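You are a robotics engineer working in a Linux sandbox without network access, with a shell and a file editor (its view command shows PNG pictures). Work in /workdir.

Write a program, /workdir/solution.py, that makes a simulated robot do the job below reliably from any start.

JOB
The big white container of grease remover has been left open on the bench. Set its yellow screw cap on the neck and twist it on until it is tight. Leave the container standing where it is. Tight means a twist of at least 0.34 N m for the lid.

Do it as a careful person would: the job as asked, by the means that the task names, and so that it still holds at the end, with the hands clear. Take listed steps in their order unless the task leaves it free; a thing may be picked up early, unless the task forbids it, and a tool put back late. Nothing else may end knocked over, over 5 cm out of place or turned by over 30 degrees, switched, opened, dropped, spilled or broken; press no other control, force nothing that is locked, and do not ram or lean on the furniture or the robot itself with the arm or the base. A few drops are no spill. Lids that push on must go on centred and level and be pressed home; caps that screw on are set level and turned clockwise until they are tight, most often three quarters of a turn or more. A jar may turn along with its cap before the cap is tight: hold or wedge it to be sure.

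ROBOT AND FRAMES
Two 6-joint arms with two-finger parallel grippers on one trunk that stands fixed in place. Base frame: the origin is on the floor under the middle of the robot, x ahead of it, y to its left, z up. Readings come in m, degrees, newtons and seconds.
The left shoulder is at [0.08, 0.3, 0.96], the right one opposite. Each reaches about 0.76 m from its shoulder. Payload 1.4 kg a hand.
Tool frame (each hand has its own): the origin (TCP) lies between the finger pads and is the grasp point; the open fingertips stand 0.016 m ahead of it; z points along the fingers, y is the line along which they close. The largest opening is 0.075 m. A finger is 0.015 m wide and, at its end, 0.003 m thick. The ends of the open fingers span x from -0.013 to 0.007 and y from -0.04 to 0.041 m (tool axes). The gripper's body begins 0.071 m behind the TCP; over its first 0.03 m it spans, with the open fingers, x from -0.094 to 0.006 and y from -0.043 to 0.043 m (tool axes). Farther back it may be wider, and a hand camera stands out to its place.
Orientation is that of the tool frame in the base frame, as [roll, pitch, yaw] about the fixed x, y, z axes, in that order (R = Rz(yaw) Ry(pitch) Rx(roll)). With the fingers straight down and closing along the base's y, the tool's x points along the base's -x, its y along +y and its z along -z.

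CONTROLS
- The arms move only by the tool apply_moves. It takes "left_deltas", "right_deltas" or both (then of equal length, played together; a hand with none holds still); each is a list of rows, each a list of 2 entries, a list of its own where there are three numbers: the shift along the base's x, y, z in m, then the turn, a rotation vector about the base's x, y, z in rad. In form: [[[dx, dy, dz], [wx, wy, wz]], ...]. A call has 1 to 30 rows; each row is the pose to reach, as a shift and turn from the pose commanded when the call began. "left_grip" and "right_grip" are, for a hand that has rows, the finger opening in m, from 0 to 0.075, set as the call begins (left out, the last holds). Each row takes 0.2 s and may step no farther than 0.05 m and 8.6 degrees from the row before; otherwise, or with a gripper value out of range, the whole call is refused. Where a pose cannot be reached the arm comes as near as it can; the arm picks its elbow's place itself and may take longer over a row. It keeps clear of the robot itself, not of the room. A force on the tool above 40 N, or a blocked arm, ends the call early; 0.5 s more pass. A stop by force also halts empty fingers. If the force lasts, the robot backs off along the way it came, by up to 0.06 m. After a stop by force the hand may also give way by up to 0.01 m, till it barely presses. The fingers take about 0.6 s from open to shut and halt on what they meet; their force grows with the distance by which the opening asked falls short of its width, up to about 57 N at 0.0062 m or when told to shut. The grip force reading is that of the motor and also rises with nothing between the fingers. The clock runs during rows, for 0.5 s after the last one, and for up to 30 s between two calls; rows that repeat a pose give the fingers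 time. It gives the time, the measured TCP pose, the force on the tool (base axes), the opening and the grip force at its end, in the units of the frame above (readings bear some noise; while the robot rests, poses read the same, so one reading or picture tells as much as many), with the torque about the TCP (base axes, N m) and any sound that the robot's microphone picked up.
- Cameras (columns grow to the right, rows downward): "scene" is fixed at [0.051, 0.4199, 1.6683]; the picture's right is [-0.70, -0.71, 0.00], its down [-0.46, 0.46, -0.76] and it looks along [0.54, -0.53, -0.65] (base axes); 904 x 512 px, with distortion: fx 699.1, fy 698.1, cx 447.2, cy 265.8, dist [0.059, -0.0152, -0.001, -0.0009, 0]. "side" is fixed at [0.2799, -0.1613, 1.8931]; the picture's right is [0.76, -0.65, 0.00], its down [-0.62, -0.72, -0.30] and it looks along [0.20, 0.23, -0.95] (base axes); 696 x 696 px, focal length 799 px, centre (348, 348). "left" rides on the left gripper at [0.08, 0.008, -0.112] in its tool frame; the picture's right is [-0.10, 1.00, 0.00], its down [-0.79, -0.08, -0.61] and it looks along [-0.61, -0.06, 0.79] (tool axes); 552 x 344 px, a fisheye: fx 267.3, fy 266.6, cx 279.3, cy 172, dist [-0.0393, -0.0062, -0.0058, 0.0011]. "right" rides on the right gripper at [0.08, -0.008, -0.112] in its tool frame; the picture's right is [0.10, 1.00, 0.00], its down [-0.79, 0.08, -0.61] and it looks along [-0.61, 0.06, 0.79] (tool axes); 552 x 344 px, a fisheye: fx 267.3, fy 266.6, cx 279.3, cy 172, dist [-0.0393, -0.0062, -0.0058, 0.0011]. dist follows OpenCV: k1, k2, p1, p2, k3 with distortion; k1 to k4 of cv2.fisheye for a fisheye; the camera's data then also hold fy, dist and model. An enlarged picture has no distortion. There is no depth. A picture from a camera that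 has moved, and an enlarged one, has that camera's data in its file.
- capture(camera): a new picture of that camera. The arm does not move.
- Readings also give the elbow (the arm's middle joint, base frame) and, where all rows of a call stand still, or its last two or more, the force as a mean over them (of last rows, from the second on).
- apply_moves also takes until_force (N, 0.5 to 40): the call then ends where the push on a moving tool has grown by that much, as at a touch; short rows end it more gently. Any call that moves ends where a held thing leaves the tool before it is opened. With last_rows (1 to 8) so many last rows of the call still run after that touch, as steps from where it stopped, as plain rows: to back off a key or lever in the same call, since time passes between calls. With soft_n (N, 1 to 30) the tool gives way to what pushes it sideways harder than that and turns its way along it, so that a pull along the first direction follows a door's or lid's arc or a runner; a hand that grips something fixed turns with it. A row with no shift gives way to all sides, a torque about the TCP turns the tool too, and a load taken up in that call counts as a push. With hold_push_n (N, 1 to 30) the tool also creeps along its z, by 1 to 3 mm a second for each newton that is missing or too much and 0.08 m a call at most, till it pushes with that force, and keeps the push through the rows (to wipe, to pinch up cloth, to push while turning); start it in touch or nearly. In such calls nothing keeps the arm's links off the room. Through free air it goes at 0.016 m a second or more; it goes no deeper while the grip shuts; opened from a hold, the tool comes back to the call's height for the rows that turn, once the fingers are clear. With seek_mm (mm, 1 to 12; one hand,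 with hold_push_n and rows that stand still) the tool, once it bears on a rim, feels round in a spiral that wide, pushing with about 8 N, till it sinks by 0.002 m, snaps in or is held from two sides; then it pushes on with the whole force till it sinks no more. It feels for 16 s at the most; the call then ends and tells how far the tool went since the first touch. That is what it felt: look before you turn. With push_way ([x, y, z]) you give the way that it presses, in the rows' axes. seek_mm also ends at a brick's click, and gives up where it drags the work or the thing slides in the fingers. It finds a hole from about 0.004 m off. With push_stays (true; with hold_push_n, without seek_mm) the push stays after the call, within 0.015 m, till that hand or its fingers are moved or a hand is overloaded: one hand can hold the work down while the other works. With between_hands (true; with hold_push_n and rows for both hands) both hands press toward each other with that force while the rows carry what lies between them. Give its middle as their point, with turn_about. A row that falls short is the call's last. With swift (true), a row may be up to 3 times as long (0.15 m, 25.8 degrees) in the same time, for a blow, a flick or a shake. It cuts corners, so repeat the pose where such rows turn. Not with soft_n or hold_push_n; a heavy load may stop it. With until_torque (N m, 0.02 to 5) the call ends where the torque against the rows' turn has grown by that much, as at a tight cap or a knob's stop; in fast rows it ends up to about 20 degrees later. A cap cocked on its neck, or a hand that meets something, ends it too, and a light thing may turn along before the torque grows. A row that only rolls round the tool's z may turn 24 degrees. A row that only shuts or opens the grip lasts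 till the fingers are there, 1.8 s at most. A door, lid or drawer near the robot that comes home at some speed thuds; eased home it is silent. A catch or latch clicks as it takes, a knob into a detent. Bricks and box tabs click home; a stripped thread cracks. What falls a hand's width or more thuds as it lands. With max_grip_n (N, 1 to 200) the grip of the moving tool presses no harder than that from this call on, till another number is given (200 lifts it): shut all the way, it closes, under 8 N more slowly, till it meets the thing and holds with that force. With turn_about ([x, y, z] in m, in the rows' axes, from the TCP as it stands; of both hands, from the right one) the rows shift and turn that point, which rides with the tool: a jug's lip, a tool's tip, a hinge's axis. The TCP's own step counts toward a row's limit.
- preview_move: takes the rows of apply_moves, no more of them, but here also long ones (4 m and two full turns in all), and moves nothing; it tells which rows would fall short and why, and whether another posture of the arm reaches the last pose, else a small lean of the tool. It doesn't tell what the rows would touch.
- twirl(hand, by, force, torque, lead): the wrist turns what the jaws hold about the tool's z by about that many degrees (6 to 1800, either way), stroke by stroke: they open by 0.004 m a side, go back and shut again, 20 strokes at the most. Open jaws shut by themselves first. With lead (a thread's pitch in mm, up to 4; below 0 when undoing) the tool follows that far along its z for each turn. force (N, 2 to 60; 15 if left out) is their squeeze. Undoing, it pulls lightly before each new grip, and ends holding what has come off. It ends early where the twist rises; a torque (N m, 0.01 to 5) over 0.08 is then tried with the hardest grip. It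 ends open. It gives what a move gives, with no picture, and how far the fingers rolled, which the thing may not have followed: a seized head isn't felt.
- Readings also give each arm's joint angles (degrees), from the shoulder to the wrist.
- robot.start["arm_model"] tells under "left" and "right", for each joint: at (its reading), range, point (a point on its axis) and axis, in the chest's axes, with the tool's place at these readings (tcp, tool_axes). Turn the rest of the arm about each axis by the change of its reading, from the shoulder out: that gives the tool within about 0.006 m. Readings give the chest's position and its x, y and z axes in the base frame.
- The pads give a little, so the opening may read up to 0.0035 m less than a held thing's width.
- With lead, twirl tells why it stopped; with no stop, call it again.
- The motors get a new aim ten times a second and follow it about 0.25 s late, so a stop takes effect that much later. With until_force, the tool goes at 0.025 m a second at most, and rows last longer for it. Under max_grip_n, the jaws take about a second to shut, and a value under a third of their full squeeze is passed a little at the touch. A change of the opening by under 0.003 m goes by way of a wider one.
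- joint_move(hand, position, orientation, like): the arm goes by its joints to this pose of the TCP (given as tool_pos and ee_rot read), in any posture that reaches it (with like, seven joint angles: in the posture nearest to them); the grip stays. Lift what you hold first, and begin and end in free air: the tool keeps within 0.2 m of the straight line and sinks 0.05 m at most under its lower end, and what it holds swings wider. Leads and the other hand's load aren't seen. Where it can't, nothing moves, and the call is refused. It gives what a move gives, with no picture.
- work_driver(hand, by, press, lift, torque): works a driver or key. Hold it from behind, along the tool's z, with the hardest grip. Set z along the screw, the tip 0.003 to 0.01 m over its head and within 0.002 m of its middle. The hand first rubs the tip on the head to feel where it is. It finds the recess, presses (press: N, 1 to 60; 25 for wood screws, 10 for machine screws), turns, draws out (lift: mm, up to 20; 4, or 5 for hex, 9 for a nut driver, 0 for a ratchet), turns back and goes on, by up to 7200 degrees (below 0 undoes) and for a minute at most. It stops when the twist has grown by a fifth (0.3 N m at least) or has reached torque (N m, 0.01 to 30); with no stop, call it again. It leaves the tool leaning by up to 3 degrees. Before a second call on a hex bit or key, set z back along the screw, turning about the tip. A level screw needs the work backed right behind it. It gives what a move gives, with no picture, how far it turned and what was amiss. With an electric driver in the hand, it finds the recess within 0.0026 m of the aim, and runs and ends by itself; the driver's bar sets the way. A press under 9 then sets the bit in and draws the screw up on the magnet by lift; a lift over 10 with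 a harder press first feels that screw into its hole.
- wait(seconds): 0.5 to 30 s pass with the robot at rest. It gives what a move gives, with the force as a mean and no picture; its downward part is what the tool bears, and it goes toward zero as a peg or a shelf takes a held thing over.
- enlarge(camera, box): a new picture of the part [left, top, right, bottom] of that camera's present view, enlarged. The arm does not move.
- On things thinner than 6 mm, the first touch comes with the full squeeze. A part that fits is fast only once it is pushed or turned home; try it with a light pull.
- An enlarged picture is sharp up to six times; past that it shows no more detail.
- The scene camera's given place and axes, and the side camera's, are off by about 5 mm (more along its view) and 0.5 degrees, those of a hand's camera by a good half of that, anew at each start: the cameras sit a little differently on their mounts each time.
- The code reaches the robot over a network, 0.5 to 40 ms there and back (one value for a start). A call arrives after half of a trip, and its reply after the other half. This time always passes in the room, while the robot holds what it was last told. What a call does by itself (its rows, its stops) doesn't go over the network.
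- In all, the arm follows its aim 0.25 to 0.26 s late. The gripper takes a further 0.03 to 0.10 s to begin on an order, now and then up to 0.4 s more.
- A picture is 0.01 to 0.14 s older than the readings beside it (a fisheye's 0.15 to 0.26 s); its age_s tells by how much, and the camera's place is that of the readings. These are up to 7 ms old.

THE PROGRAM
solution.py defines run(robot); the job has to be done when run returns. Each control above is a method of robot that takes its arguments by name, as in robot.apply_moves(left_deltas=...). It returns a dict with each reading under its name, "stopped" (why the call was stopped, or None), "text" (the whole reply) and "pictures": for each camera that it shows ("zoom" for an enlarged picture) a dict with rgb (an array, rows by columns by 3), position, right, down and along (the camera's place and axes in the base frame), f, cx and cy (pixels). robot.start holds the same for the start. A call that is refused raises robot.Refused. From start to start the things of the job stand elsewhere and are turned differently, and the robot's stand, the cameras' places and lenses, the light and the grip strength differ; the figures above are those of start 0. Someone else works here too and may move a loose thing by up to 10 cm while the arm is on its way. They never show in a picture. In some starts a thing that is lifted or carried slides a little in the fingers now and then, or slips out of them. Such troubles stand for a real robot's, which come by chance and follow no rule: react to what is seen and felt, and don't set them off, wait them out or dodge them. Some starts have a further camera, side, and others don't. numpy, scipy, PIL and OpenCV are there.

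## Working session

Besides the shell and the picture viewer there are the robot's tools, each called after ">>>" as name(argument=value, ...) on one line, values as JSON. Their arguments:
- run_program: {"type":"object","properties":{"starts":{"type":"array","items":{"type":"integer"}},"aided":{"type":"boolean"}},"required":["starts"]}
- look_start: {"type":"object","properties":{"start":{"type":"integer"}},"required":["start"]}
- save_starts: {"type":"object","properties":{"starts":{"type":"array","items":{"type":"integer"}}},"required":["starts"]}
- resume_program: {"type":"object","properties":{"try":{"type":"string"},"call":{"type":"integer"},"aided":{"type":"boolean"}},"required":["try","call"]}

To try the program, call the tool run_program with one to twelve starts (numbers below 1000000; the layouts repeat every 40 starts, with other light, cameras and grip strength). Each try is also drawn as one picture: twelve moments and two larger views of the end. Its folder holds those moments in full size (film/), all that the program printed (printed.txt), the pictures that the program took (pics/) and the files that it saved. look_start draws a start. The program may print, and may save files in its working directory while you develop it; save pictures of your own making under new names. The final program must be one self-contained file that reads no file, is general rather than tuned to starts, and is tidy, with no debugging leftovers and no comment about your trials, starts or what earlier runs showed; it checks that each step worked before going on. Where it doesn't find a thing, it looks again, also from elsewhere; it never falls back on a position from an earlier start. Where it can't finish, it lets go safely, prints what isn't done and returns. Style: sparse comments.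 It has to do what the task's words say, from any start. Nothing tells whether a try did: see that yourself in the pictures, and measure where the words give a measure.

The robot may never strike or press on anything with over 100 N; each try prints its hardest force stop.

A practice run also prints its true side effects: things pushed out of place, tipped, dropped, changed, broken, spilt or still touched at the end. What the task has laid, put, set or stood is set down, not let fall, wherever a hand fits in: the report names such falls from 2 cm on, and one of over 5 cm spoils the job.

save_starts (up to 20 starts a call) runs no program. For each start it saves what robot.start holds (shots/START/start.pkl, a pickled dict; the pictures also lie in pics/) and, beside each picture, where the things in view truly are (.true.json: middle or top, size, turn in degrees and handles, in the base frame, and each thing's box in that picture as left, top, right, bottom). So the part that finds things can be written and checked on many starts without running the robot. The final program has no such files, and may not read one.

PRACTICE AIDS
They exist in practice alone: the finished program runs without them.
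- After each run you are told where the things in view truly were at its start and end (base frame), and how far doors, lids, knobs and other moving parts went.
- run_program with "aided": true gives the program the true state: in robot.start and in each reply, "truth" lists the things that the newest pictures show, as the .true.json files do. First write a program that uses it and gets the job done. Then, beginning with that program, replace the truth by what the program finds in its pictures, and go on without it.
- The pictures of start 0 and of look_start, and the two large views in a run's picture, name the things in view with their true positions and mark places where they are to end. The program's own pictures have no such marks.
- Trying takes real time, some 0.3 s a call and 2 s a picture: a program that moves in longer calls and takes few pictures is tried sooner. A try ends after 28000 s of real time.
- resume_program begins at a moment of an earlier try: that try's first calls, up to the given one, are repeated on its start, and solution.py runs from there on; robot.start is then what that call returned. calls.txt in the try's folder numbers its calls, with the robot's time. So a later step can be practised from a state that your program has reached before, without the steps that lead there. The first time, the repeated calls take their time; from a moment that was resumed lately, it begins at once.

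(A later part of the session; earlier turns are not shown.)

```bash
cd /workdir; cat src/40_cap.py src/50_arm.py
```

```text
CAP_PROFILE = np.array([[0.0212, 0.011], [0.0222, 0.0107], [0.0229, 0.0100], [0.0232, 0.009],
                        [0.0240, -0.0105], [0.0236, -0.011]])
BEARINGS = circle(UP, 144)[:, :2]


def yellow_patches(view):
    """Labels of the patches of the cap's hue, their middles, their strongly yellow areas (px),
    how yellow each pixel is, and the picture without its colour cast."""
    if view.patches is None:
        image = cv2.GaussianBlur(view.rgb.astype(np.float32), (0, 0), 0.9)
        thin = image[::6, ::6].reshape(-1, 3)
        plain = thin[(np.ptp(thin, axis=1) < 0.3 * thin.max(1)) & (thin.min(1) > 40) & (thin.max(1) < 245)]
        if len(plain) > 50:
            image /= np.median(plain / plain.mean(1, keepdims=True), 0)
        r, g, b = np.moveaxis(image, -1, 0)
        yellow = (np.minimum(r, 1.7 * g - 0.7 * b) - b - 2 * np.maximum(g - r, 0)) / (r + 12)
        count, labels, _, middles = cv2.connectedComponentsWithStats((yellow > 0.2).astype(np.uint8))
        view.patches = labels, middles, np.bincount(labels[yellow > 0.36], minlength=count), yellow, image
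    return view.patches


def patch_outline(view, centre, reach):
    """Edge pixels and outward normals of the yellow patch near a point, or None."""
    labels, middles, areas, yellow, image = yellow_patches(view)
    pixel = view.pixel_size(centre)
    apart = norm(middles - view.project(centre)) * pixel
    worth = areas * (areas * pixel**2 > 1.5e-4) * (apart < reach + CAP_RADIUS) / (1 + (apart / (reach + 0.01))**2)
    if worth.max() <= 0:
        return None
    patch, colour = labels == worth.argmax(), image[..., 0] - image[..., 2]
    patch &= (colour > 0.3 * np.percentile(colour[patch], 70)) | (yellow > 0.5)
    contours = cv2.findContours(patch.astype(np.uint8), cv2.RETR_EXTERNAL, cv2.CHAIN_APPROX_NONE)[0]
    edge = max(contours, key=len)[:, 0].astype(float)
    gap = max(2, len(edge) // 90)
    normals = unit(np.roll(edge, -gap, 0) - np.roll(edge, gap, 0))[:, ::-1] * [-1, 1]
    keep = np.flatnonzero(view.inside(edge, 3))[::max(1, len(edge) // 160)]
    return (edge[keep], normals[keep]) if len(keep) >= 20 else None


def cap_pixels(view, centre, axis):
    return view.project(centre + CAP_PROFILE[:, None, :1] * circle(axis, 64) + CAP_PROFILE[:, None, 1:] * axis).reshape(-1, 2)


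def outside_cap(view, edge, centre, axis):
    """How far (m) each pixel lies outside the cap's silhouette, and the silhouette's normal there."""
    beyond = edge @ BEARINGS.T - (cap_pixels(view, centre, axis) @ BEARINGS.T).max(0)
    return beyond.max(1) * view.pixel_size(centre), BEARINGS[beyond.argmax(1)]


def edges_near_cap(view, centre, axis, window):
    """The clearest edge from yellow to not yellow by each point of the cap's silhouette, and its weight."""
    yellow, image = yellow_patches(view)[3:]
    pixel = view.pixel_size(centre)
    uv, normals = along_hull(convex_hull(cap_pixels(view, centre, axis)), 0.001 / pixel)
    steps = np.linspace(-1, 1, 31) * max(window / pixel, 2.0)
    across, out = uv[:, None] + steps[:, None] * normals[:, None], normals[:, None]

    def change(way):
        return norm(np.dstack([sample(image[..., k], across + way) - sample(image[..., k], across - way) for k in range(3)]))

    side = max(2.0, 0.0006 / pixel) * out
    fading = np.clip((sample(yellow, across - side) - sample(yellow, across + side)) / 0.25, 0, 1)
    response = np.maximum(change(out) - 2 * change(out[..., ::-1] * [1, -1]), 0) * fading**2
    offset, strength = peak_offsets(response, steps)
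    weight = np.clip(strength / 5 - 0.4, 0, 1) * (np.abs(offset) < 0.9 * steps[-1]) * view.inside(uv, 3)
    return uv + offset[:, None] * normals, weight


class CapFit:
    """The cap's pose that explains its outline in one or more views: placed first by its yellow
    patches, of which fingers may hide a part, then drawn onto the pictures' edges."""

    def __init__(self, views, centre, axis=UP, reach=0.02, tilt_sd=5.0, height_sd=0.03):
        self.start, self.x = (centre, axis), np.zeros(5)
        self.centre, self.axis, self.share, self.error, self.ok = centre, axis, 0.0, np.full(5, np.inf), False
        shots = [(view, patch_outline(view, centre, reach)) for view in views]
        shots = [(view, *outline) for view, outline in shots if outline]
        if not shots:
            return
        for tolerance, lean in ((0.012, 0.1), (0.005, 0.1), (0.0025, 0.2), (0.0012, 0.4)):
            points = []
            for view, edge, seen in shots:
                gap, normal = outside_cap(view, edge, self.centre, self.axis)
                facing = (normal * seen).sum(1) > (0.9 if tolerance < 0.01 else 0.5)
                trust = np.where(gap > 0, 1 / (1 + gap / tolerance), facing / (1 + (gap / tolerance)**2)**2)
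                points.append((view, edge, np.sqrt(trust) * 0.3 / tolerance))
            self.improve(points, lean * tilt_sd, height_sd)
        for window in (0.002, 0.0015, 0.001, 0.0008, 0.0008):
            points, shares = [], []
            for view, _, _ in shots:
                edge, weight = edges_near_cap(view, self.centre, self.axis, window)
                scale = max(0.4 * window, 0.6 * view.pixel_size(centre))
                miss = outside_cap(view, edge, self.centre, self.axis)[0] / scale
                points.append((view, edge, np.sqrt(weight / (1 + miss**2)) * 0.3 / scale))
                shares.append(np.mean(weight * (np.abs(miss) < 1.5)))
            self.improve(points, tilt_sd, height_sd)
        spills = [np.mean(outside_cap(view, edge, self.centre, self.axis)[0] > 0.002 + view.pixel_size(centre)) for view, edge, _ in shots]
        self.shares, self.spills = shares, spills  # DEV
        self.share = max(shares)
        self.ok = self.share > 0.35 and np.mean(spills) < 0.2

    def improve(self, points, tilt_sd, height_sd):
        centre, axis = self.start
        spread = np.array([0.03, 0.03, height_sd, np.radians(tilt_sd), np.radians(tilt_sd)])

        def misfit(x):
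            gaps = [outside_cap(view, edge, centre + x[:3], tipped(axis, x[3:]))[0] * weight for view, edge, weight in points]
            return np.concatenate(gaps + [x / spread])

        result = least_squares(misfit, self.x, x_scale=[0.001] * 3 + [0.03] * 2, max_nfev=5)
        self.x, self.error = result.x, np.sqrt(np.diag(np.linalg.inv(result.jac.T @ result.jac)))
        self.centre, self.axis = centre + self.x[:3], tipped(axis, self.x[3:])


def cap_sightings(view, low, high, level=CAP_ON_BENCH):
    """Fits of a cap at this level to the yellow patches over a box of the bench, the best first."""
    middles, areas = yellow_patches(view)[1:3]
    fits = []
    for middle, area in zip(middles[areas > 20], areas[areas > 20]):
        place = view.on_level(middle, level)
        if (low < place[:2]).all() and (place[:2] < high).all() and 3e-4 < area * view.pixel_size(place)**2 < 4.5e-3:
            fits.append(CapFit([view], place, reach=0.005, tilt_sd=view.angle_sd,
                               height_sd=np.radians(view.angle_sd) * norm(place - view.pos)))
    return sorted((fit for fit in fits if fit.ok), key=lambda fit: -fit.share)


def bench_edge(view):
    """The x of the bench's front edge, its innermost long straight line, and the length (m) seen of it."""
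    xs, ys = np.arange(0.3, 0.74, 0.002), np.arange(-0.4, 0.4, 0.004)
    grey = np.log(view.grey(0.8) + 25)
    lines = []
    for slant in np.radians(np.arange(-3, 3.01, 0.1) * view.angle_sd):
        x, y = np.meshgrid(xs, ys, indexing="ij")
        uv = view.project(np.dstack([x + slant * y, y, np.full_like(x, BENCH_Z)]))
        rise = np.gradient(sample(grey, uv), axis=0)
        calm = np.roll(maximum_filter(np.abs(rise), (11, 1)), -10, 0) < np.maximum(0.02, 0.15 * np.abs(rise))
        lines.append((np.clip(np.abs(rise) / 0.02 - 0.6, 0, 1) * calm * view.inside(uv, 2)).sum(1) * 0.004)
        lines[-1] = np.vstack([lines[-1], (np.abs(rise) * calm * view.inside(uv, 2)).sum(1)])
    length, strength = np.max(lines, 0)
    inner = np.flatnonzero(length > 0.6 * length.max())
    if not len(inner):
        return 0.0, 0.0
    first = max(0, inner[-1] - 4)
    best = first + strength[first:inner[-1] + 1].argmax()
    return xs[best], length[first:inner[-1] + 1].max()


class Body:
    """The robot, its latest readings and pictures, and the corrections of its cameras' poses."""

    def __init__(self, robot):
        self.robot, self.readings = robot, robot.start
        self.fixed = [name for name in ("side", "scene") if name in robot.start["pictures"]]
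        self.latest, self.corrections = {}, {}
        self.still = True

    def move(self, **arguments):
        self.readings, self.still = self.robot.apply_moves(**arguments), False
        self.dev(arguments)  # DEV
        return self.readings

    def settle(self):
        if not self.still:
            self.readings, self.still = self.robot.wait(seconds=0.5), True
            self.dev()  # DEV

    def view(self, camera, picture):
        return View(picture, camera not in self.fixed).moved(*self.corrections[camera])

    def look(self, camera, turn=np.eye(3), shift=np.zeros(3)):
        self.corrections[camera] = turn, shift
        self.latest[camera] = self.view(camera, self.robot.capture(camera=camera)["pictures"][camera])
        return self.latest[camera]

    def zoom(self, camera, point, radius):
        """An enlarged picture round a point, for a camera that has not moved since its last look."""
        view = self.latest[camera]
        middle = view.project(point)
        if not view.inside(middle, 10):
            return None
        self.settle()
        half = max(radius / view.pixel_size(point), 24)
        box = np.r_[np.maximum(middle - half, 0), np.minimum(middle + half, view.size)]
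        reply = self.robot.enlarge(camera=camera, box=[int(side) for side in box])
        return self.view(camera, reply["pictures"]["zoom"])

    def anchor(self, camera, seen, axis, true):
        """Correct a camera's pose so that what it has at seen, along axis, stands upright at true."""
        turn = turn_between(axis, UP)
        shift = true - turn @ seen
        old_turn, old_shift = self.corrections[camera]
        self.corrections[camera] = turn @ old_turn, turn @ old_shift + shift
        self.latest[camera].moved(turn, shift)


JOINTS = [0, 1, 3, 4, 5, 6]
EASE = 4
STIFFNESS = np.array([80.0, 80.0, 80.0, 10.0, 10.0, 10.0])  # N m per radian
# Balls (x, y, z, radius in the tool frame) round the open fingers, the camera and the gripper's body.
FINGER_BALLS = [[x, y * side, z, r] for side in (1, -1)
                for x, y, z, r in ([-0.003, 0.036, 0.008, 0.008], [-0.008, 0.036, -0.015, 0.011], [-0.018, 0.034, -0.045, 0.016])]
CAMERA_BALLS = [[0.085, 0, -0.118, 0.018], [0.055, 0, -0.118, 0.008], [0.03, 0, -0.118, 0.008]]
PALM_BALLS = [[x, y, -0.09, 0.022] for x in (-0.018, -0.072) for y in (-0.026, 0.026)] + [[-0.043, 0, -0.135, 0.042]]
HAND_BALLS = np.array(FINGER_BALLS + CAMERA_BALLS + PALM_BALLS)
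BALL_RADII = np.r_[HAND_BALLS[:, 3], [0.045] * 9]
BEHIND_FINGERS = np.arange(len(BALL_RADII)) >= len(FINGER_BALLS)


def eased(path):
    """The path after its first point, begun and ended slowly so that the arm does not ring."""
    at = np.cumsum(np.convolve(np.ones(len(path) - 1), np.ones(EASE) / EASE))
    return np.column_stack([np.interp(at, np.arange(len(path)), column) for column in path.T])


class Arm:
    """One arm's kinematics, and moves that allow for the friction in its soft joints."""

    def __init__(self, body, side):
        start = body.robot.start
        model = start["arm_model"][side]
        chest, frame = np.array(start["chest position"]), np.array(start["chest axes"])
        self.body, self.side = body, side
        self.zero = np.radians(model["at"])[JOINTS]
        self.range = np.radians(model["range"])[JOINTS]
        self.limits = self.range + np.radians([3, -3])
        self.limits[2, 0] = np.radians(32)  # a straighter elbow makes the arm jump
        self.points = np.array(model["point"])[JOINTS] @ frame + chest
        self.axes = unit(np.array(model["axis"])[JOINTS] @ frame)
        self.tcp = np.array(model["tcp"]) @ frame + chest
        self.tool = Rotation.from_matrix((np.array(model["tool_axes"]) @ frame).T).as_matrix()
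        self.offset = np.zeros(6)  # true joint angles less those read
        self.bias = np.radians([0, 0.1, 0.08, 0.03, 0, 0])  # angles read less those aimed at
        self.rest = self.aim = self.posture()
        self.effort = np.zeros(2)  # the downward push and the clockwise twist that the aim provides for
        place, axes = self.read_pose()
        camera = View(start["pictures"][side])
        self.lens, self.lens_axes = (camera.pos - place) @ axes, axes.T @ camera.axes

    def reading(self, name):
        return np.array(self.body.readings[f"{self.side}_{name}"], float)

    def read_pose(self):
        return self.reading("tool_pos"), Rotation.from_euler("xyz", self.reading("ee_rot"), degrees=True).as_matrix()

    def posture(self):
        return self.solve(*self.read_pose(), np.radians(self.reading("joint angles"))[JOINTS], self.range)[0] + self.offset

    def pose(self):
        return self.forward(self.posture())[:2]

    def look(self):
        self.body.settle()
        (read_place, read_axes), (place, axes) = self.read_pose(), self.pose()
        turn = axes @ read_axes.T
        return self.body.look(self.side, turn, place - turn @ read_place)

    def calibrate(self, seen, axis, true):
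        """Find the joint offsets by which what the hand has at seen, along axis, stands upright at true."""
        q = self.posture()
        place, axes = self.forward(q)[:2]
        point, way = (seen - place) @ axes, axis @ axes

        def misfit(change):
            tcp, tool = self.forward(q + change)[:2]
            return np.r_[(tcp + tool @ point - true) / [0.0012, 0.0012, 0.0005], (tool @ way)[:2] / np.radians(0.5),
                         change / np.radians([1, 1, 1.5, 2.5, 2, 2.5])]

        change = least_squares(misfit, np.zeros(6)).x
        self.offset, self.limits = self.offset + change, self.limits + change[:, None]
        log("calibrate", self.side, ((true - seen) * 1e3).round(1), np.degrees(self.offset).round(1), misfit(change)[:5].round(1))  # DEV
        tcp, tool = self.forward(q + change)[:2]
        return tcp + tool @ point

    def holds_cap(self):
        return abs(self.reading("grip_width") - 2 * CAP_RADIUS + 0.002) < 0.005 and self.reading("gripper_force") > 8

    def facing(self, point):
        return bearing(point - self.points[0])

    def forward(self, q):
        """TCP, tool axes, joint points and joint axes, for one posture or many."""
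        turn, shift = np.eye(3) + np.zeros(q.shape[:-1] + (1, 1)), 0.0
        points, axes = [], []
        for point, axis, angle in zip(self.points, self.axes, np.moveaxis(q - self.zero, -1, 0)):
            points.append(turn @ point + shift)
            axes.append(turn @ axis)
            cross, angle = np.cross(np.eye(3), axis), np.asarray(angle)[..., None, None]
            turn = turn @ (np.eye(3) + np.sin(angle) * cross + (1 - np.cos(angle)) * (cross @ cross))
            shift = points[-1] - turn @ point
        return turn @ self.tcp + shift, turn @ self.tool, np.stack(points, -2), np.stack(axes, -2)

    def solve(self, place, axes, seed=np.radians([0, 40, 75, 0, 90, 0]), limits=None):
        """Postures for tool poses, and whether each is reached."""
        low, high = (self.limits if limits is None else limits).T
        q = seed + np.zeros(np.broadcast_shapes(place.shape[:-1], axes.shape[:-2]) + (1,))
        for _ in range(30):
            tcp, tool, points, ways = self.forward(q)
            miss = np.concatenate([place - tcp, 0.2 * rotvec(axes @ np.swapaxes(tool, -1, -2))], -1)
            if norm(miss).max() < 2e-5:
                break
            rates = np.concatenate([np.cross(ways, tcp[..., None, :] - points), 0.2 * ways], -1)
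            step = np.linalg.solve(rates @ np.swapaxes(rates, -1, -2) + 1e-5 * np.eye(6), rates @ miss[..., None])[..., 0]
            q = np.clip(q + step * 0.35 / np.maximum(np.abs(step).max(-1, keepdims=True), 0.35), low, high)
        return q, norm(miss) < 0.001

    def solve_near(self, places, axes):
        """Postures for a row of poses; where one is out of reach, the hand's pitch gives way."""
        q, reached = self.solve(places, axes, self.posture())
        for dip in sorted(np.r_[-12:0, 1:13], key=abs):
            if reached.all():
                break
            left = np.flatnonzero(~reached)
            q[left], reached[left] = self.solve(places[left], axes[left] @ rot([0, np.radians(dip), 0]), q[left])
        return q, reached.all()

    def balls(self, q):
        tcp, tool, points, _ = self.forward(q)
        hand = tcp[..., None, :] + HAND_BALLS[:, :3] @ np.swapaxes(tool, -1, -2)
        chain = points[..., [1, 2, 2, 2, 2, 3, 4, 4, 1], :], points[..., [2, 3, 3, 3, 3, 4, 5, 5, 2], :]
        share = np.array([0.75, 0, 0.25, 0.5, 0.75, 0, 0, 0.7, 0.4])[:, None]
        return np.concatenate([hand, chain[0] * (1 - share) + chain[1] * share], -2)

    def slack(self, q):
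        lever = norm((self.forward(q)[0] - self.points[1])[:2])
        return np.radians([0.17, 0.15 + 1.03 * lever, 0.46, 0.28, 0.26, 0.26])

    def send(self, aims, **options):
        rows, last = [], self.aim
        for aim in aims:
            places, axes = self.forward(np.array([last, aim]))[:2]
            count = int(max(norm(places[1] - places[0]) / 0.042, norm(rotvec(axes[1] @ axes[0].T)) / np.radians(7.8))) + 1
            rows += list(np.linspace(last, aim, count + 1)[1:])
            last = aim
        for first in range(0, len(rows), 30):
            part = rows[first:first + 30]
            places, axes = self.forward(np.array([self.aim] + part))[:2]
            deltas = np.stack([places[1:] - places[0], rotvec(axes[1:] @ axes[0].T)], 1)
            reply = self.body.move(**{f"{self.side}_deltas": deltas.tolist()}, **options)
            self.aim = part[-1]
            if reply["stopped"]:
                self.aim, self.effort = self.posture() - self.offset, np.zeros(2)
                raise Setback(reply["stopped"])

    def strain(self, q, effort):
        """How far the soft joints must be aimed past a posture to push down and twist clockwise."""
        tcp, _, points, ways = self.forward(q)
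        return -(effort[0] * np.cross(ways, tcp - points) + effort[1] * ways)[:, 2] / STIFFNESS

    def follow(self, path, effort=(0.0, 0.0)):
        """Lead the joints through these postures, aiming past each by the slack that friction leaves."""
        last = self.posture()
        path = eased(np.vstack([last, path]))
        lead = self.aim - self.strain(last, self.effort) - (last - self.offset - self.bias)
        aims = []
        for q, share in zip(path, np.linspace(0, 1, len(path) + 1)[1:]):
            slack = self.slack(q)
            way = np.clip((q - last) / np.radians(0.12), -1, 1)
            lead = slack * way + (1 - np.abs(way)) * np.clip(lead + last - q, -slack, slack)
            aims.append(q - self.offset - self.bias + lead + self.strain(q, self.effort + share * (effort - self.effort)))
            last = q
        self.effort = np.array(effort, float)
        self.send(aims)

    def relax(self, change=0.0):
        """Aim the joints at where they stand, or that little way from it."""
        aim = self.posture() - self.offset - self.bias + change + self.slack(self.posture()) * np.sign(change)
        count = 2 + int(self.effort[0])
        self.effort = np.zeros(2)
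        self.send(np.linspace(self.aim, aim, count + 1)[1:])

    def trim_height(self, height):
        """Set the TCP's height by the wrist, which is far more exact than the joints before it."""
        for _ in range(4):
            self.body.settle()
            tcp, _, points, ways = self.forward(self.posture())
            if abs(height - tcp[2]) < 0.002:
                return True
            self.relax(np.eye(6)[3] * (height - tcp[2]) / np.cross(ways[3], tcp - points[3])[2])
        return False

    def swing(self, path):
        """A long move through free air; where it ends tells how the joints hang."""
        self.follow(path)
        self.bias = self.bias + 0.6 * (self.posture() - path[-1])

    def line(self, poses, step=0.02, turn=5.0):
        """Postures along straight lines from here through the poses, and whether all are reached."""
        place, axes = self.pose()
        places, turns = [], []
        for goal, goal_axes in poses:
            spin = rotvec(goal_axes @ axes.T)
            count = int(max(norm(goal - place) / step, np.degrees(norm(spin)) / turn)) + 1
            shares = np.linspace(0, 1, count + 1)[1:, None]
            places.append(place + shares * (goal - place))
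            turns.append(rot(shares * spin) @ axes)
            place, axes = goal, goal_axes
        return self.solve_near(np.vstack(places), np.vstack(turns))

    def glide(self, *poses, step=0.02, turn=5.0, settle=0, effort=(0.0, 0.0)):
        path, reached = self.line(poses, step, turn)
        if not reached:
            raise Setback(f"a pose is out of the {self.side} arm's reach")
        self.follow(path, effort)
        for _ in range(settle):
            if norm(self.pose()[0] - poses[-1][0]) > 0.002:
                self.follow(path[-1:])

    def open(self):
        self.send([self.aim], **{f"{self.side}_grip": WIDE_OPEN})

    def shut(self):
        self.send([self.aim], **{f"{self.side}_grip": 0.0}, max_grip_n=GRIP_FORCE)
```

```bash
cd /workdir; cat src/60_room.py src/70_plan.py
```

```text
JUG_FACES = [ConvexHull(part).equations for part in
             JUG_PARTS[:3] + [np.vstack([rounded_level(z, -0.022, 0.022, 0.022, 0.022) for z in (0.25, 0.285)])]]


def corner_gap(*outside):
    outside = np.stack(outside, -1)
    return norm(np.maximum(outside, 0)) + np.minimum(outside.max(-1), 0)


class Room:
    """Where the bench's edge, the container and the cap were last seen."""

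    def __init__(self):
        self.edge, self.mouth, self.yaw, self.cap = 0.44, None, 0.0, None

    def bench_gap(self, balls, radii=BALL_RADII):
        """Free space from the bench, its drawer's handle, the gear to its sides and the robot's trunk."""
        x, y, z = np.moveaxis(balls - BENCH_Z * UP, -1, 0)
        ahead = self.edge - x
        return np.min([corner_gap(ahead, z), corner_gap(ahead - 0.033, z + 0.087),
                       corner_gap(ahead + 0.08, 0.4 - np.abs(y), z - 0.14), corner_gap(x - 0.1, np.abs(y) - 0.16)], 0) - radii

    def jug_gap(self, balls, radii=BALL_RADII):
        if self.mouth is None:
            return (corner_gap(self.edge - balls[..., 0], balls[..., 2] - MOUTH_Z - 0.02) - radii).min(-1)
        local = (balls - self.mouth) @ rot(UP * np.radians(self.yaw))
        gaps = corner_gap(norm(local[..., :2]) - 0.105, local[..., 2] - 0.015)
        close = gaps < 0.1
        gaps[close] = np.min([(local[close] @ faces[:, :3].T + faces[:, 3]).max(-1) for faces in JUG_FACES], 0)
        return (gaps - radii).min(-1)

    def gap(self, balls, others):
        return np.min([self.bench_gap(balls).min(-1), self.jug_gap(balls), arm_gap(balls, others)], 0)


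def arm_gap(balls, others):
    """Free space between postures' balls and those of the other arm in one posture or several."""
    others = others.reshape(-1, 3)
    apart = np.sqrt(np.maximum((balls**2).sum(-1)[..., None] + (others**2).sum(-1) - 2 * balls @ others.T, 0))
    return (apart - BALL_RADII[:, None] - np.resize(BALL_RADII, len(others))).min((-1, -2)) - 0.01


def joint_line(arm, start, goal):
    places = arm.forward(np.array([start, goal]))[0]
    count = int(max(np.abs(goal - start).max() / np.radians(5), norm(places[1] - places[0]) / 0.03)) + 2
    return np.linspace(start, goal, count + 1)[1:]


def free_route(room, arm, goal, others):
    """Postures from here to a goal that keep clear of everything, by way of one more if need be."""
    start = arm.posture()
    ends = room.gap(arm.balls(np.array([start, goal])), others)
    rng = np.random.default_rng(0)
    drawn_back = (start + goal) / 2 + np.radians([0, -25, 20, 0, 0, 0])
    vias = np.clip(drawn_back + rng.normal(size=(250, 6)) * np.radians([20, 20, 22, 25, 20, 15]), *arm.limits.T)
    vias = vias[np.argsort(norm(vias - start) + norm(vias - goal))]
    for margin in (0.06, 0.04, 0.02):
        for via in [(start + goal) / 2, *vias]:
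            path = np.vstack([joint_line(arm, start, via), joint_line(arm, via, goal)])
            leeway = np.minimum(ends[0] + 0.03 * norm(path - start), ends[1] + 0.03 * norm(path - goal)) - 0.004
            if (room.gap(arm.balls(path), others) > np.minimum(margin, leeway)).all():
                return path
    raise Setback(f"the {arm.side} arm finds no free way")


CAP_AHEAD = 0.002  # of the TCP, when gripped
BACK_FROM_EDGE = 0.056
NEAR, FAR = 0.04, 0.13


def grip_pose(centre, yaw, pitch, back=0.0, up=0.0):
    """The tool's pose for a cap at this centre, drawn back and raised from it."""
    lift = np.where(np.asarray(pitch) > 20, 0.005, 0.0)[..., None]
    return centre - (back + CAP_AHEAD) * heading(yaw) + (up + lift) * UP, tool_axes(yaw, pitch)


def viewing_pose(centre, yaw, pitch, distance):
    """A pose from which the hand's own camera sees the cap on the bench ahead of the fingers."""
    axes = tool_axes(yaw, np.maximum(pitch, 26))
    return centre - axes @ [0.028, 0, distance], axes


def standoff_pose(mouth, yaw, pitch):
    """Where the held cap waits, short of the neck and above it."""
    return grip_pose(mouth, yaw, pitch, 0.08, CAP_ON_THREAD + 0.03)


def grip_merit(room, arm, centre, yaw, pitch):
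    """How much room the hand has to grip a cap on the bench in each of these ways; -inf for too little."""
    poses = [grip_pose(centre, yaw, pitch), grip_pose(centre, yaw, pitch, back=-0.006),
             viewing_pose(centre, yaw, pitch, NEAR), viewing_pose(centre, yaw, pitch, FAR)]
    q, reached = arm.solve(*map(np.stack, zip(*poses)))
    balls = arm.balls(q)
    jug = (room.jug_gap(balls) - np.c_[[0, 0, 0, 0.02]]).min(0)
    bench = room.bench_gap(balls[[0, 2, 3]])[..., BEHIND_FINGERS].min((0, -1))
    level = np.broadcast_to(pitch, jug.shape) < 20
    bench = np.where(level, room.bench_gap(balls[0])[..., len(FINGER_BALLS):len(FINGER_BALLS) + 3].min(-1) - 0.012, bench)
    play = np.degrees(np.minimum(q[0] - arm.limits[:, 0], arm.limits[:, 1] - q[0])) / [1, 1, 3, 1, 1, 1]
    merit = (2 * np.minimum(jug, 0.035) + 2 * np.minimum(bench, 0.014) + 0.002 * np.minimum(play.min(-1), 6)
             - 0.0002 * np.abs(yaw - arm.facing(centre)))
    return np.where(reached.all(0) & (jug > 0.004) & (bench > np.where(level, 0.0, -0.012)), merit, -np.inf)


def best_grips(room, arm, centres, pitches):
    """For each centre the merit, yaw and pitch of the best grip."""
    index, swivel, pitch = grid(np.arange(len(centres)), np.arange(-48, 49, 8), pitches)
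    yaw = arm.facing(centres[index]) + swivel
    merit = grip_merit(room, arm, centres[index], yaw, pitch).reshape(len(centres), -1)
    best = merit.argmax(1) + merit.shape[1] * np.arange(len(centres))
    return merit.max(1), yaw[best], pitch[best]


def edge_spots(room):
    """Free places for the cap along the bench's edge."""
    ys = np.arange(-0.33, 0.26, 0.03)
    spots = np.column_stack([np.full(len(ys), room.edge + BACK_FROM_EDGE), ys, np.full(len(ys), CAP_ON_BENCH)])
    return spots[room.jug_gap(spots[:, None] + 0.01 * UP, CAP_RADIUS) > 0.025]


def staging_plan(room, arms, capper, pitch):
    """Which arm sets the cap down where, for the capping hand: arm, pitch, yaw, spot, yaw at the spot."""
    spots = edge_spots(room)
    worth = 2 * best_grips(room, capper, spots, [pitch])[0] - 0.05 * norm(spots - room.cap)
    plans = []
    for arm in arms:
        for tilt in (55, 47, 40, 35, 31):
            merit, yaws, _ = best_grips(room, arm, np.vstack([room.cap, spots]), [tilt])
            total = 2 * merit[0] + merit[1:] + worth
            k = total.argmax()
            plans.append((total[k], arm, tilt, yaws[0], spots[k], yaws[k + 1]))
    total, *plan = max(plans, key=lambda plan: plan[0])
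    if total == -np.inf:
        raise Setback("the hands have no room to grip the cap")
    return plan


def widest_stroke(arm, centre, pitch, spare):
    """The first and last yaw of the widest clockwise stroke on a cap at this centre."""
    facing = arm.facing(centre)
    yaws = facing + np.arange(-30, 30.1, 2.5)
    q, reached = arm.solve(*grip_pose(centre + spare * heading(facing), yaws, pitch))
    good = np.r_[False, reached, False]
    runs = np.flatnonzero(good[1:] != good[:-1]).reshape(-1, 2)
    if not len(runs):
        return facing, facing
    first, end = runs[np.argmax(runs[:, 1] - runs[:, 0])]
    return yaws[end - 1], yaws[first]


def capping_plan(room, arm):
    """How well this arm can seat and turn the cap, and the pitch that suits it best."""
    facing = arm.facing(room.mouth)
    width = max(np.subtract(*widest_stroke(arm, room.mouth + CAP_SEATED * UP, pitch, 0.006)) for pitch in (1, 8))
    pitch, spare = grid([2, 5, 8, 11, 14], np.arange(0, 0.041, 0.004))
    hover = room.mouth + spare[:, None] * heading(facing) + (CAP_ON_THREAD + 0.012) * UP
    reached = arm.solve(*grip_pose(hover, facing, pitch + np.array([[-4], [4]])))[1].all(0)
    worth = np.where(reached, 500 * spare - np.abs(pitch - 8), -20 - pitch)
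    return width + worth.max(), pitch[worth.argmax()]


def level_route(room, arm, start, goal, others):
    """Postures that carry the held cap from one pose to another, level and over the bench."""
    (a, a_axes), (b, b_axes) = start, goal
    x, y, z = grid(np.arange(room.edge + 0.05, 0.78, 0.035), np.arange(-0.35, 0.36, 0.035), [max(a[2], b[2])])
    vias = np.vstack([(a + b) / 2, np.column_stack([x, y, z])])
    cost = norm(vias - a) + norm(vias - b) + (vias[:, 2] > 1.0) * np.maximum(room.edge + 0.13 - vias[:, 0], 0)
    swivels = [bearing(axes[:, 1]) - 90 - arm.facing(place) for place, axes in (start, goal)]
    pitches = [np.degrees(np.arctan2(-axes[2, 2], -axes[2, 0])) for axes in (a_axes, b_axes)]
    ends = room.jug_gap(arm.balls(arm.solve(np.array([a, b]), np.array([a_axes, b_axes]))[0]))
    for margin in (0.03, 0.012):
        for via in vias[np.argsort(cost)][:50]:
            places = np.vstack([np.linspace(u, v, int(norm(v - u) / 0.022) + 2)[1:] for u, v in ((a, via), (via, b))])
            share = np.linspace(0, 1, len(places) + 1)[1:]
            axes = tool_axes(arm.facing(places) + np.interp(share, [0, 1], swivels), np.interp(share, [0, 1], pitches))
            path, reached = arm.solve_near(places, axes)
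            balls = arm.balls(path)
            leeway = np.minimum(ends[0] + 0.1 * norm(places - a), ends[1] + 0.1 * norm(places - b)) - 0.005
            if (reached and (room.jug_gap(balls) > np.minimum(margin, leeway)).all()
                    and room.bench_gap(balls).min() > 0.004 and arm_gap(balls, others).min() > 0):
                return path
    raise Setback(f"the {arm.side} arm finds no way to carry the cap")


def sight_gap(balls, eye, point):
    """How far the balls keep from the cone of sight between an eye and a cap at this point."""
    line = (point - eye)[..., None, :]
    share = np.clip(((balls - eye[..., None, :]) * line).sum(-1) / norm(line)**2, 0, 1)
    gaps = norm(balls - eye[..., None, :] - share[..., None] * line) - BALL_RADII - 0.035 * share
    return np.where(share * norm(line) > 0.04, gaps, 1.0).min(-1)


def watching_postures(room, arm, yaw, others, eyes):
    """Postures from which this arm's camera sees the neck from beside the other hand, the best first."""
    low, high = arm.limits.T
    toward = arm.solve(*grip_pose(room.mouth - 0.2 * heading(arm.facing(room.mouth)), arm.facing(room.mouth), 10))[0][0]
    low, high = np.r_[toward - 0.9, -0.6, 0.5, low[3:] + 0.03], np.r_[toward + 0.9, 1.1, 2.2, high[3:] - 0.03]
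    q = np.random.default_rng(0).uniform(low, high, (200000, 6))
    places, axes = arm.forward(q)[:2]
    lens, target = places + axes @ arm.lens, room.mouth + 0.02 * UP
    sight = unit(target - lens)
    across, down, ahead = (np.einsum("ni,nij->nj", sight, axes) @ arm.lens_axes).T
    rise = np.degrees(np.arcsin(-sight[:, 2]))
    round_by = np.abs((bearing(sight) - yaw + 180) % 360 - 180)
    cost = (np.abs(round_by - 100) / 25 + np.abs(rise - 34) / 10 + norm(target - lens) / 0.1
            + norm(q - arm.rest) / 2 + np.abs(across))
    usable = (ahead > 0) & (np.abs(across) < 0.6) & (down > -0.44) & (down < 0.2) & (rise > 20) & (rise < 55) & (round_by > 35)
    best = np.flatnonzero(usable)[np.argsort(cost[usable])[:1500]]
    q, cost, balls = q[best], cost[best], arm.balls(q[best])
    gap = room.gap(balls, others)
    cost += 40 * np.maximum(0.07 - gap, 0) + sum(2.0 * (sight_gap(balls, eye, target) < 0.01) for eye in eyes)
    free = (gap > 0.03) & (sight_gap(balls, lens[best], target) > 0.005)
    return q[free][np.argsort(cost[free])]
```

```bash
cd /workdir; cat src/80_job.py; cat dev/hooks.py
```

```text
SEARCH_LOW, SEARCH_HIGH = np.array([0.42, -0.42]), np.array([0.92, 0.46])


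class Job:
    def __init__(self, robot):
        self.body, self.room = Body(robot), Room()
        self.arms = [Arm(self.body, side) for side in ("left", "right")]
        self.edges, self.seen, self.eyes = {}, {}, []
        self.hold = None

    def other(self, arm):
        return self.arms[arm is self.arms[0]]

    def other_balls(self, arm):
        other = self.other(arm)
        return other.balls(other.posture())

    def travel(self, arm, posture):
        if np.abs(posture - arm.posture()).max() > np.radians(3):
            arm.swing(free_route(self.room, arm, posture, self.other_balls(arm)))

    def sight(self, camera, view):
        """The mouth, the handle's heading and the loose cap as one camera has them; None for what it does not see."""
        fits = cap_sightings(view, SEARCH_LOW, SEARCH_HIGH)
        cap = view.on_level(view.project(fits[0].centre), CAP_ON_BENCH) if fits else None
        for score, mouth, by_yaw in jug_sightings(view, SEARCH_LOW, SEARCH_HIGH)[:2]:
            zoom = score > 0.22 and self.body.zoom(camera, mouth, 0.04)
            if zoom:
                centre, _, share = fit_neck(zoom, mouth, 0.006)
                log("jug", camera, round(score, 2), mouth, centre, round(share, 2), YAWS[by_yaw.argmax()], cap)  # DEV
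                if share > 0.55:
                    return zoom.on_level(zoom.project(centre), MOUTH_Z), YAWS[by_yaw.argmax()], cap
        return None, None, cap

    def survey(self):
        """Find the bench's edge, the container and the cap."""
        room = self.room
        self.seen = {}
        for camera in self.body.fixed:
            view = self.body.look(camera)
            if camera not in self.edges:
                edge, length = bench_edge(view)
                if length > 0.25:
                    self.edges[camera] = edge
                    room.edge = next(iter(self.edges.values()))
            self.seen[camera] = self.sight(camera, view)
        room.mouth, room.yaw, room.cap = (next((found for found in column if found is not None), None)
                                          for column in zip(*self.seen.values()))
        log("survey", room.edge, room.mouth, room.yaw, room.cap)  # DEV
        if room.mouth is None or room.cap is None or not self.edges:
            raise Trouble("not found")

    def check_undisturbed(self):
        unchecked = {0: "container", 2: "cap"}
        for camera, before in self.seen.items():
            now = self.sight(camera, self.body.look(camera))
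            for k in [k for k in unchecked if before[k] is not None and now[k] is not None]:
                name = unchecked.pop(k)
                if norm(now[k] - before[k]) > 0.008:
                    raise Setback(f"the {name} has been moved")
            if not unchecked:
                return

    def own_view_of_cap(self, arm, guess, axis=UP, reach=0.012, tilt_sd=4.0):
        """The cap as the arm's own camera has it, which is true to the fingers."""
        fit = CapFit([arm.look()], guess, axis, reach, tilt_sd)
        zoom = self.body.zoom(arm.side, fit.centre, 0.04) if fit.share > 0.2 else None
        if zoom:
            fit = CapFit([zoom], fit.centre, axis, 0.01, tilt_sd)
        log_own(self, arm, fit)  # DEV
        return fit

    def pick(self, arm, yaw, pitch):
        cap = self.room.cap
        self.travel(arm, arm.solve(*viewing_pose(cap, yaw, pitch, FAR))[0])
        self.check_undisturbed()
        for distance, reach in ((FAR, 0.05), (NEAR, 0.015)):
            if distance < FAR:
                arm.glide(viewing_pose(cap, yaw, pitch, distance))
            fit = self.own_view_of_cap(arm, cap, reach=reach)
            if not fit.ok or norm(fit.centre - cap) > 1.3 * reach:
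                raise Setback("the cap is not where it was seen")
            cap = arm.calibrate(fit.centre, fit.axis, self.room.cap)
        arm.glide(grip_pose(cap, yaw, pitch, 0.008, 0.014), grip_pose(cap, yaw, pitch), step=0.012, settle=1)
        arm.shut()
        if not arm.holds_cap():
            raise Setback("the fingers missed the cap")
        place, axes = arm.pose()
        self.hold = (cap - place) @ axes, UP @ axes
        arm.glide((place + 0.02 * UP, axes), (place + (0.11 if pitch < 20 else 0.03) * UP, axes))
        self.check_hold(arm)

    def held_cap(self, arm):
        place, axes = arm.pose()
        return place + axes @ self.hold[0], axes @ self.hold[1]

    def note_hold(self, arm, fit):
        place, axes = arm.pose()
        self.hold = (fit.centre - place) @ axes, fit.axis @ axes

    def check_hold(self, arm):
        if not arm.holds_cap():
            raise Setback("the cap slipped from the fingers")
        fit = self.own_view_of_cap(arm, *self.held_cap(arm))
        if fit.ok:
            self.note_hold(arm, fit)

    def holding_pose(self, yaw, centre, axis=UP):
        """The tool's pose that puts the held cap at this centre, along this axis."""
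        axes = tool_axes(yaw, np.degrees(np.arctan2(-self.hold[1][2], -self.hold[1][0])))
        axes = turn_between(axes @ self.hold[1], axis) @ axes
        return centre - axes @ self.hold[0], axes

    def stage(self, arm, pitch, yaw, spot, spot_yaw):
        """Move the cap to the bench's edge, where it can be gripped from the side."""
        self.pick(arm, yaw, pitch)
        arm.follow(level_route(self.room, arm, arm.pose(), self.holding_pose(spot_yaw, spot + 0.03 * UP), self.other_balls(arm)))
        self.check_hold(arm)
        arm.glide(*[self.holding_pose(spot_yaw, spot + up * UP) for up in (0.02, 0.004, -0.002)], step=0.012)
        arm.open()
        arm.glide(viewing_pose(spot, spot_yaw, pitch, NEAR), viewing_pose(spot, spot_yaw, pitch, FAR))
        self.travel(arm, arm.rest)

    def anchor(self, camera, guess, reach=0.012):
        """Set a camera right by where it sees the neck; tells how far that moved it, None if it sees none."""
        zoom = self.body.zoom(camera, guess, 0.04)
        if not zoom:
            return None
        centre, axis, share = fit_neck(zoom, guess, reach, camera not in self.body.fixed)
        log("neck", camera, centre, axis, round(share, 2))  # DEV
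        if share < 0.55:
            return None
        self.body.anchor(camera, centre, axis, self.room.mouth)
        return norm(zoom.project(centre) - zoom.project(self.room.mouth)) * zoom.pixel_size(centre)

    def post_watch(self, arm, yaw, busy):
        """Put the free hand where its camera sees the neck, and set all cameras right by the neck."""
        room, body = self.room, self.body
        lenses = [body.latest[camera].pos for camera in body.fixed]
        self.eyes = [camera for camera, (mouth, _, _) in self.seen.items() if mouth is not None and self.anchor(camera, mouth) is not None]
        for posture in watching_postures(room, arm, yaw, busy, lenses)[:60:15]:
            self.travel(arm, posture)
            guess = fit_neck(arm.look(), room.mouth, 0.07)[0]
            if self.anchor(arm.side, guess) is not None and self.anchor(arm.side, room.mouth) is not None:
                self.eyes.append(arm.side)
                return
        raise Setback("the free hand's camera does not see the neck")

    def sight_held_cap(self, arm, reach=0.012):
        """The held cap relative to the neck, as all eyes together have it."""
        self.body.settle()
        guess, axis = self.held_cap(arm)
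        views = [view for view in (self.body.zoom(eye, guess, 0.035 + reach) for eye in self.eyes) if view]
        fit = CapFit(views, guess, axis, reach, 4.0)
        log_held(self, arm, fit, views, guess, axis)  # DEV
        if not fit.ok or fit.error[:3].max() > 0.001:
            raise Setback("the cap in the hand is not clearly seen")
        self.note_hold(arm, fit)
        return fit

    def pose_at_neck(self, yaw, up, out=(0, 0), lean=(0, 0)):
        """The tool's pose with the cap this far (mm) over the thread, shifted (mm) and leant (degrees) ahead and left."""
        ways = heading(yaw + np.array([0, 90]))
        centre = self.room.mouth + (CAP_ON_THREAD + 0.001 * up) * UP + 0.001 * np.dot(out, ways)
        return self.holding_pose(yaw, centre, unit(UP + np.radians(lean) @ ways))

    def align(self, arm, yaw):
        """Bring the cap level and just over the neck."""
        for up in (16, 8, 8, 8, 8):
            arm.glide(self.pose_at_neck(yaw, up))
            fit = self.sight_held_cap(arm)
            if up == 8 and norm((fit.centre - self.room.mouth)[:2]) < 0.0013:
                return

    def seat(self, arm, yaw):
        """Set the cap on the neck and rock it round under a light push till it slides down."""
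        self.sight_held_cap(arm, 0.03)
        for attempt in range(5):
            self.align(arm, yaw)
            hold = self.hold
            arm.glide(self.pose_at_neck(yaw, 2), self.pose_at_neck(yaw, -5))
            for push in (6, 12, 16):
                ring = heading(np.linspace(0, 360 * (-1)**attempt, 13))[:, :2]
                arm.glide(*[self.pose_at_neck(yaw, -push, -way * [3, 5 if push == 6 else 2], 4 * way) for way in ring])
                arm.glide(self.pose_at_neck(yaw, -12), self.pose_at_neck(yaw, -16 if push == 6 else -20))
                fit = self.sight_held_cap(arm, 0.02)
                self.hold = hold
                height = fit.centre[2] - MOUTH_Z
                if height < CAP_SEATED + 0.003:
                    return
                if height > CAP_ON_THREAD - 0.002:
                    break
            arm.glide(self.pose_at_neck(yaw, 0), self.pose_at_neck(yaw, 16))
            self.check_hold(arm)
        raise Setback("the cap does not go over the neck")

    def sight_seated_cap(self, arm, guess, axis):
        fit = self.own_view_of_cap(arm, guess, axis, tilt_sd=3.0)
        if not fit.ok:
            raise Setback("the cap is not seen on the neck")
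        return np.array([fit.centre, fit.axis])

    def tighten(self, arm, yaw, pitch):
        """Turn the cap stroke by stroke. The hand's camera finds the cap's axis at both ends of each."""
        arm.follow(arm.posture()[None])
        arm.open()
        head = tail = self.sight_seated_cap(arm, *self.held_cap(arm))
        first, last = widest_stroke(arm, head[0], min(pitch, 5), 0.004)
        log("stroke", first, yaw, last)  # DEV

        def pose(at, press=0.0):
            centre, axis = tail + (head - tail) * (at - last) / (first - last)
            place, axes = grip_pose(np.zeros(3), at, pitch)
            lean = turn_between(UP, unit(axis))
            return centre + lean @ place - press * UP, lean @ axes

        def arc(start, end):
            return [pose(at) for at in np.linspace(start, end, int(abs(end - start) / 6) + 2)]

        def twist():
            return arm.reading("moment")[2]

        arm.glide(pose(yaw))
        idle = []
        for at in np.linspace(yaw, last, 5)[1:]:
            arm.glide(pose(at))
            idle.append(twist())
        log("idle", idle)  # DEV
        at = last
        for stroke in range(14):
            tail = self.sight_seated_cap(arm, *tail)
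            arm.glide(*arc(at, first), turn=7)
            head = self.sight_seated_cap(arm, *head)
            arm.glide(pose(first))
            arm.shut()
            at, past = first, 0
            while at > last:
                at = max(at - (3 if past else 6), last)
                arm.glide(pose(at, 0.012 if past > 7 else 0), turn=7)
                past += twist() - np.mean(idle) > 0.25
                if past > 12:
                    break
            arm.follow(arm.posture()[None])
            arm.open()
            if past > 6:
                break

    def set_cap_on(self):
        room = self.room
        for _ in range(3):
            self.survey()
            plans = [capping_plan(room, arm) for arm in self.arms]
            direct = [best_grips(room, arm, room.cap[None], [pitch]) for arm, (_, pitch) in zip(self.arms, plans)]
            ready = [merit[0] > best_grips(room, arm, edge_spots(room), [pitch])[0].max() - 0.018
                     for arm, (_, pitch), (merit, _, _) in zip(self.arms, plans, direct)]
            k = np.argmax([worth + 8 * done for (worth, _), done in zip(plans, ready)])
            arm, pitch, (merit, yaws, _) = self.arms[k], plans[k][1], direct[k]
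            log("plan", arm.side, pitch, merit, yaws)  # DEV
            if ready[k]:
                break
            self.stage(*staging_plan(room, self.arms, arm, pitch))
        else:
            raise Setback("the cap is not where it can be gripped")
        yaw = arm.facing(room.mouth)
        standoff = standoff_pose(room.mouth, yaw, pitch)
        route = level_route(room, arm, grip_pose(room.cap, yaws[0], pitch, up=0.11), standoff, self.other_balls(arm) + 9)
        stroke = arm.solve(*grip_pose(room.mouth, yaw + np.array([-30, 0, 30]), pitch))[0]
        busy = arm.balls(np.vstack([route[::3], stroke, arm.solve(*viewing_pose(room.cap, yaws[0], pitch, FAR))[0]]))
        self.post_watch(self.other(arm), yaw, busy)
        kept = dict(self.body.corrections), dict(self.body.latest)
        self.pick(arm, yaws[0], pitch)
        self.body.corrections, self.body.latest = kept
        arm.swing(level_route(room, arm, arm.pose(), standoff, self.other_balls(arm)))
        self.check_hold(arm)
        log("moved", self.anchor(self.other(arm).side, room.mouth))  # DEV
        self.seat(arm, yaw)
        self.body.still = False; self.body.settle()  # DEV
        checkpoint(self, "seated", k=self.arms.index(arm), yaw=yaw, pitch=pitch)  # DEV
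        self.tighten(arm, yaw, pitch)
        return arm, pitch


def run(robot):
    robot = Counting(robot)  # DEV
    job = Job(robot)
    try:
        job.set_cap_on()
    except (Setback, Trouble) as error:
        print("Not done:", error)


np.set_printoptions(precision=4, suppress=True, linewidth=220)
TRUTH = {}
CALLS = [0]


def log(*a):
    print("  >", *a, flush=True)


def _take(reply):
    for t in reply.get("truth", []) or []:
        TRUTH[t["name"].split()[0]] = t


def _true():
    L, J = TRUTH.get("lid"), TRUTH.get("grease")
    if not L or not J:
        return ""
    d = np.array(L["centre"]) - np.r_[J["centre"][:2], MOUTH_Z]
    where = f"rel{np.round(d * 1e3).astype(int).tolist()}" if norm(d) < 0.1 else f"{L['centre']}"
    return f"lid {where} y{L['yaw']} t{L['tilt']} jug{J['centre'][:2]} y{J['yaw']} t{J['tilt']}".replace(", ", " ")


def _ypr(R):
    return np.degrees([np.arctan2(-R[0, 1], R[1, 1]), np.arctan2(-R[2, 2], -R[2, 0]), np.arcsin(R[2, 1])]).round(1)


def _dev(self, arguments=None):
    o = self.readings
    _take(self.robot.start) if not TRUTH else None
    _take(o)
    if arguments is None:
        return
    h = "left" if "left_deltas" in arguments else "right"
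    R = Rotation.from_euler("xyz", o[h + "_ee_rot"], degrees=True).as_matrix()
    print(f"t{o['time_s']:.0f} {h[0]} n{len(arguments[h + '_deltas'])} {np.array(o[h + '_tool_pos'])} {_ypr(R)} F{np.round(o[h + '_contact_force']).astype(int)} Mz{o[h + '_moment'][2]:.2f} w{o[h + '_grip_width'] * 1e3:.1f} {_true()}",
          o.get("stopped") or "", o.get("heard") or "", flush=True)


Body.dev = _dev


def log_own(job, arm, fit):
    p, R = arm.pose()
    yaw = _ypr(R)[0]
    F = np.column_stack([heading(yaw), heading(yaw + 90), UP])
    log("own", arm.side, fit.ok, round(fit.share, 2), fit.centre, "d", ((fit.centre - p) @ F * 1e3).round(1), "tilt", np.degrees(fit.axis @ F)[:2].round(1),
        "" if fit.ok else getattr(fit, "spills", ""))


def log_held(job, arm, fit, views, guess, axis):
    log("held", fit.ok, np.round(getattr(fit, "shares", 0), 2), ((fit.centre - job.room.mouth) * 1e3).round(1), "tilt", np.degrees(fit.axis)[:2].round(1),
        round(angle_between(fit.axis, UP), 1), "err", (fit.error[:3].max() * 1e3).round(1), "surprise", ((fit.centre - guess) * 1e3).round(1), round(angle_between(axis, fit.axis), 1), _true())
    tiles = []
    for view in views:
        u, v = view.project(fit.centre)
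        h = 0.05 / view.pixel_size(fit.centre)
        k = 300 / (2 * h)
        im = cv2.warpAffine(view.rgb, np.array([[k, 0, -k * (u - h)], [0, k, -k * (v - h)]]), (300, 300), flags=cv2.INTER_AREA)
        hull = view.project(fit.centre + CAP_PROFILE[:, None, :1] * circle(fit.axis, 64) + CAP_PROFILE[:, None, 1:] * fit.axis).reshape(-1, 2)
        for pts, col in ((cv2.convexHull(hull.astype(np.float32))[:, 0], (255, 0, 0)), (view.project(job.room.mouth + NECK_RADIUS * circle(UP, 40)), (0, 0, 255))):
            for q in (pts - [u - h, v - h]) * k:
                cv2.circle(im, (int(round(q[0])), int(round(q[1]))), 1, col, -1)
        tiles.append(im)
    CALLS[0] += 1
    if tiles:
        cv2.imwrite(f"held_{CALLS[0]:02d}.png", np.hstack(tiles)[:, :, ::-1])


import pickle


class Counting:
    def __init__(self, robot, count=0):
        self._robot, self.count = robot, count

    def __getattr__(self, name):
        thing = getattr(self._robot, name)
        if name in ("apply_moves", "wait", "capture", "enlarge"):
            def call(**k):
                self.count += 1
                return thing(**k)
            return call
        return thing


def _freeze(o):
    return {k: v for k, v in vars(o).items() if k not in ("robot", "body", "room", "arms", "readings", "latest")}


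def checkpoint(job, name, **extra):
    latest = {c: {**vars(v), "edge_maps": {}, "patches": None} for c, v in job.body.latest.items()}
    state = [_freeze(job), _freeze(job.body), _freeze(job.room), [_freeze(a) for a in job.arms], latest, extra, job.body.robot.count, dict(TRUTH)]
    pickle.dump(state, open(f"{name}.pkl", "wb"))
    log("checkpoint", name, "call", job.body.robot.count)


def restore(robot, path):
    def make(cls, d):
        o = cls.__new__(cls)
        vars(o).update(d)
        return o
    j, b, r, arms, latest, extra, count, truth = pickle.load(open(path, "rb"))
    TRUTH.update(truth)
    job = make(Job, j)
    job.body, job.room, job.arms = make(Body, b), make(Room, r), [make(Arm, a) for a in arms]
    job.body.robot, job.body.readings = Counting(robot, count), robot.start
    job.body.latest = {c: make(View, v) for c, v in latest.items()}
    for a in job.arms:
        a.body = job.body
        vars(a).setdefault('effort', np.zeros(2))
    return job, extra
```

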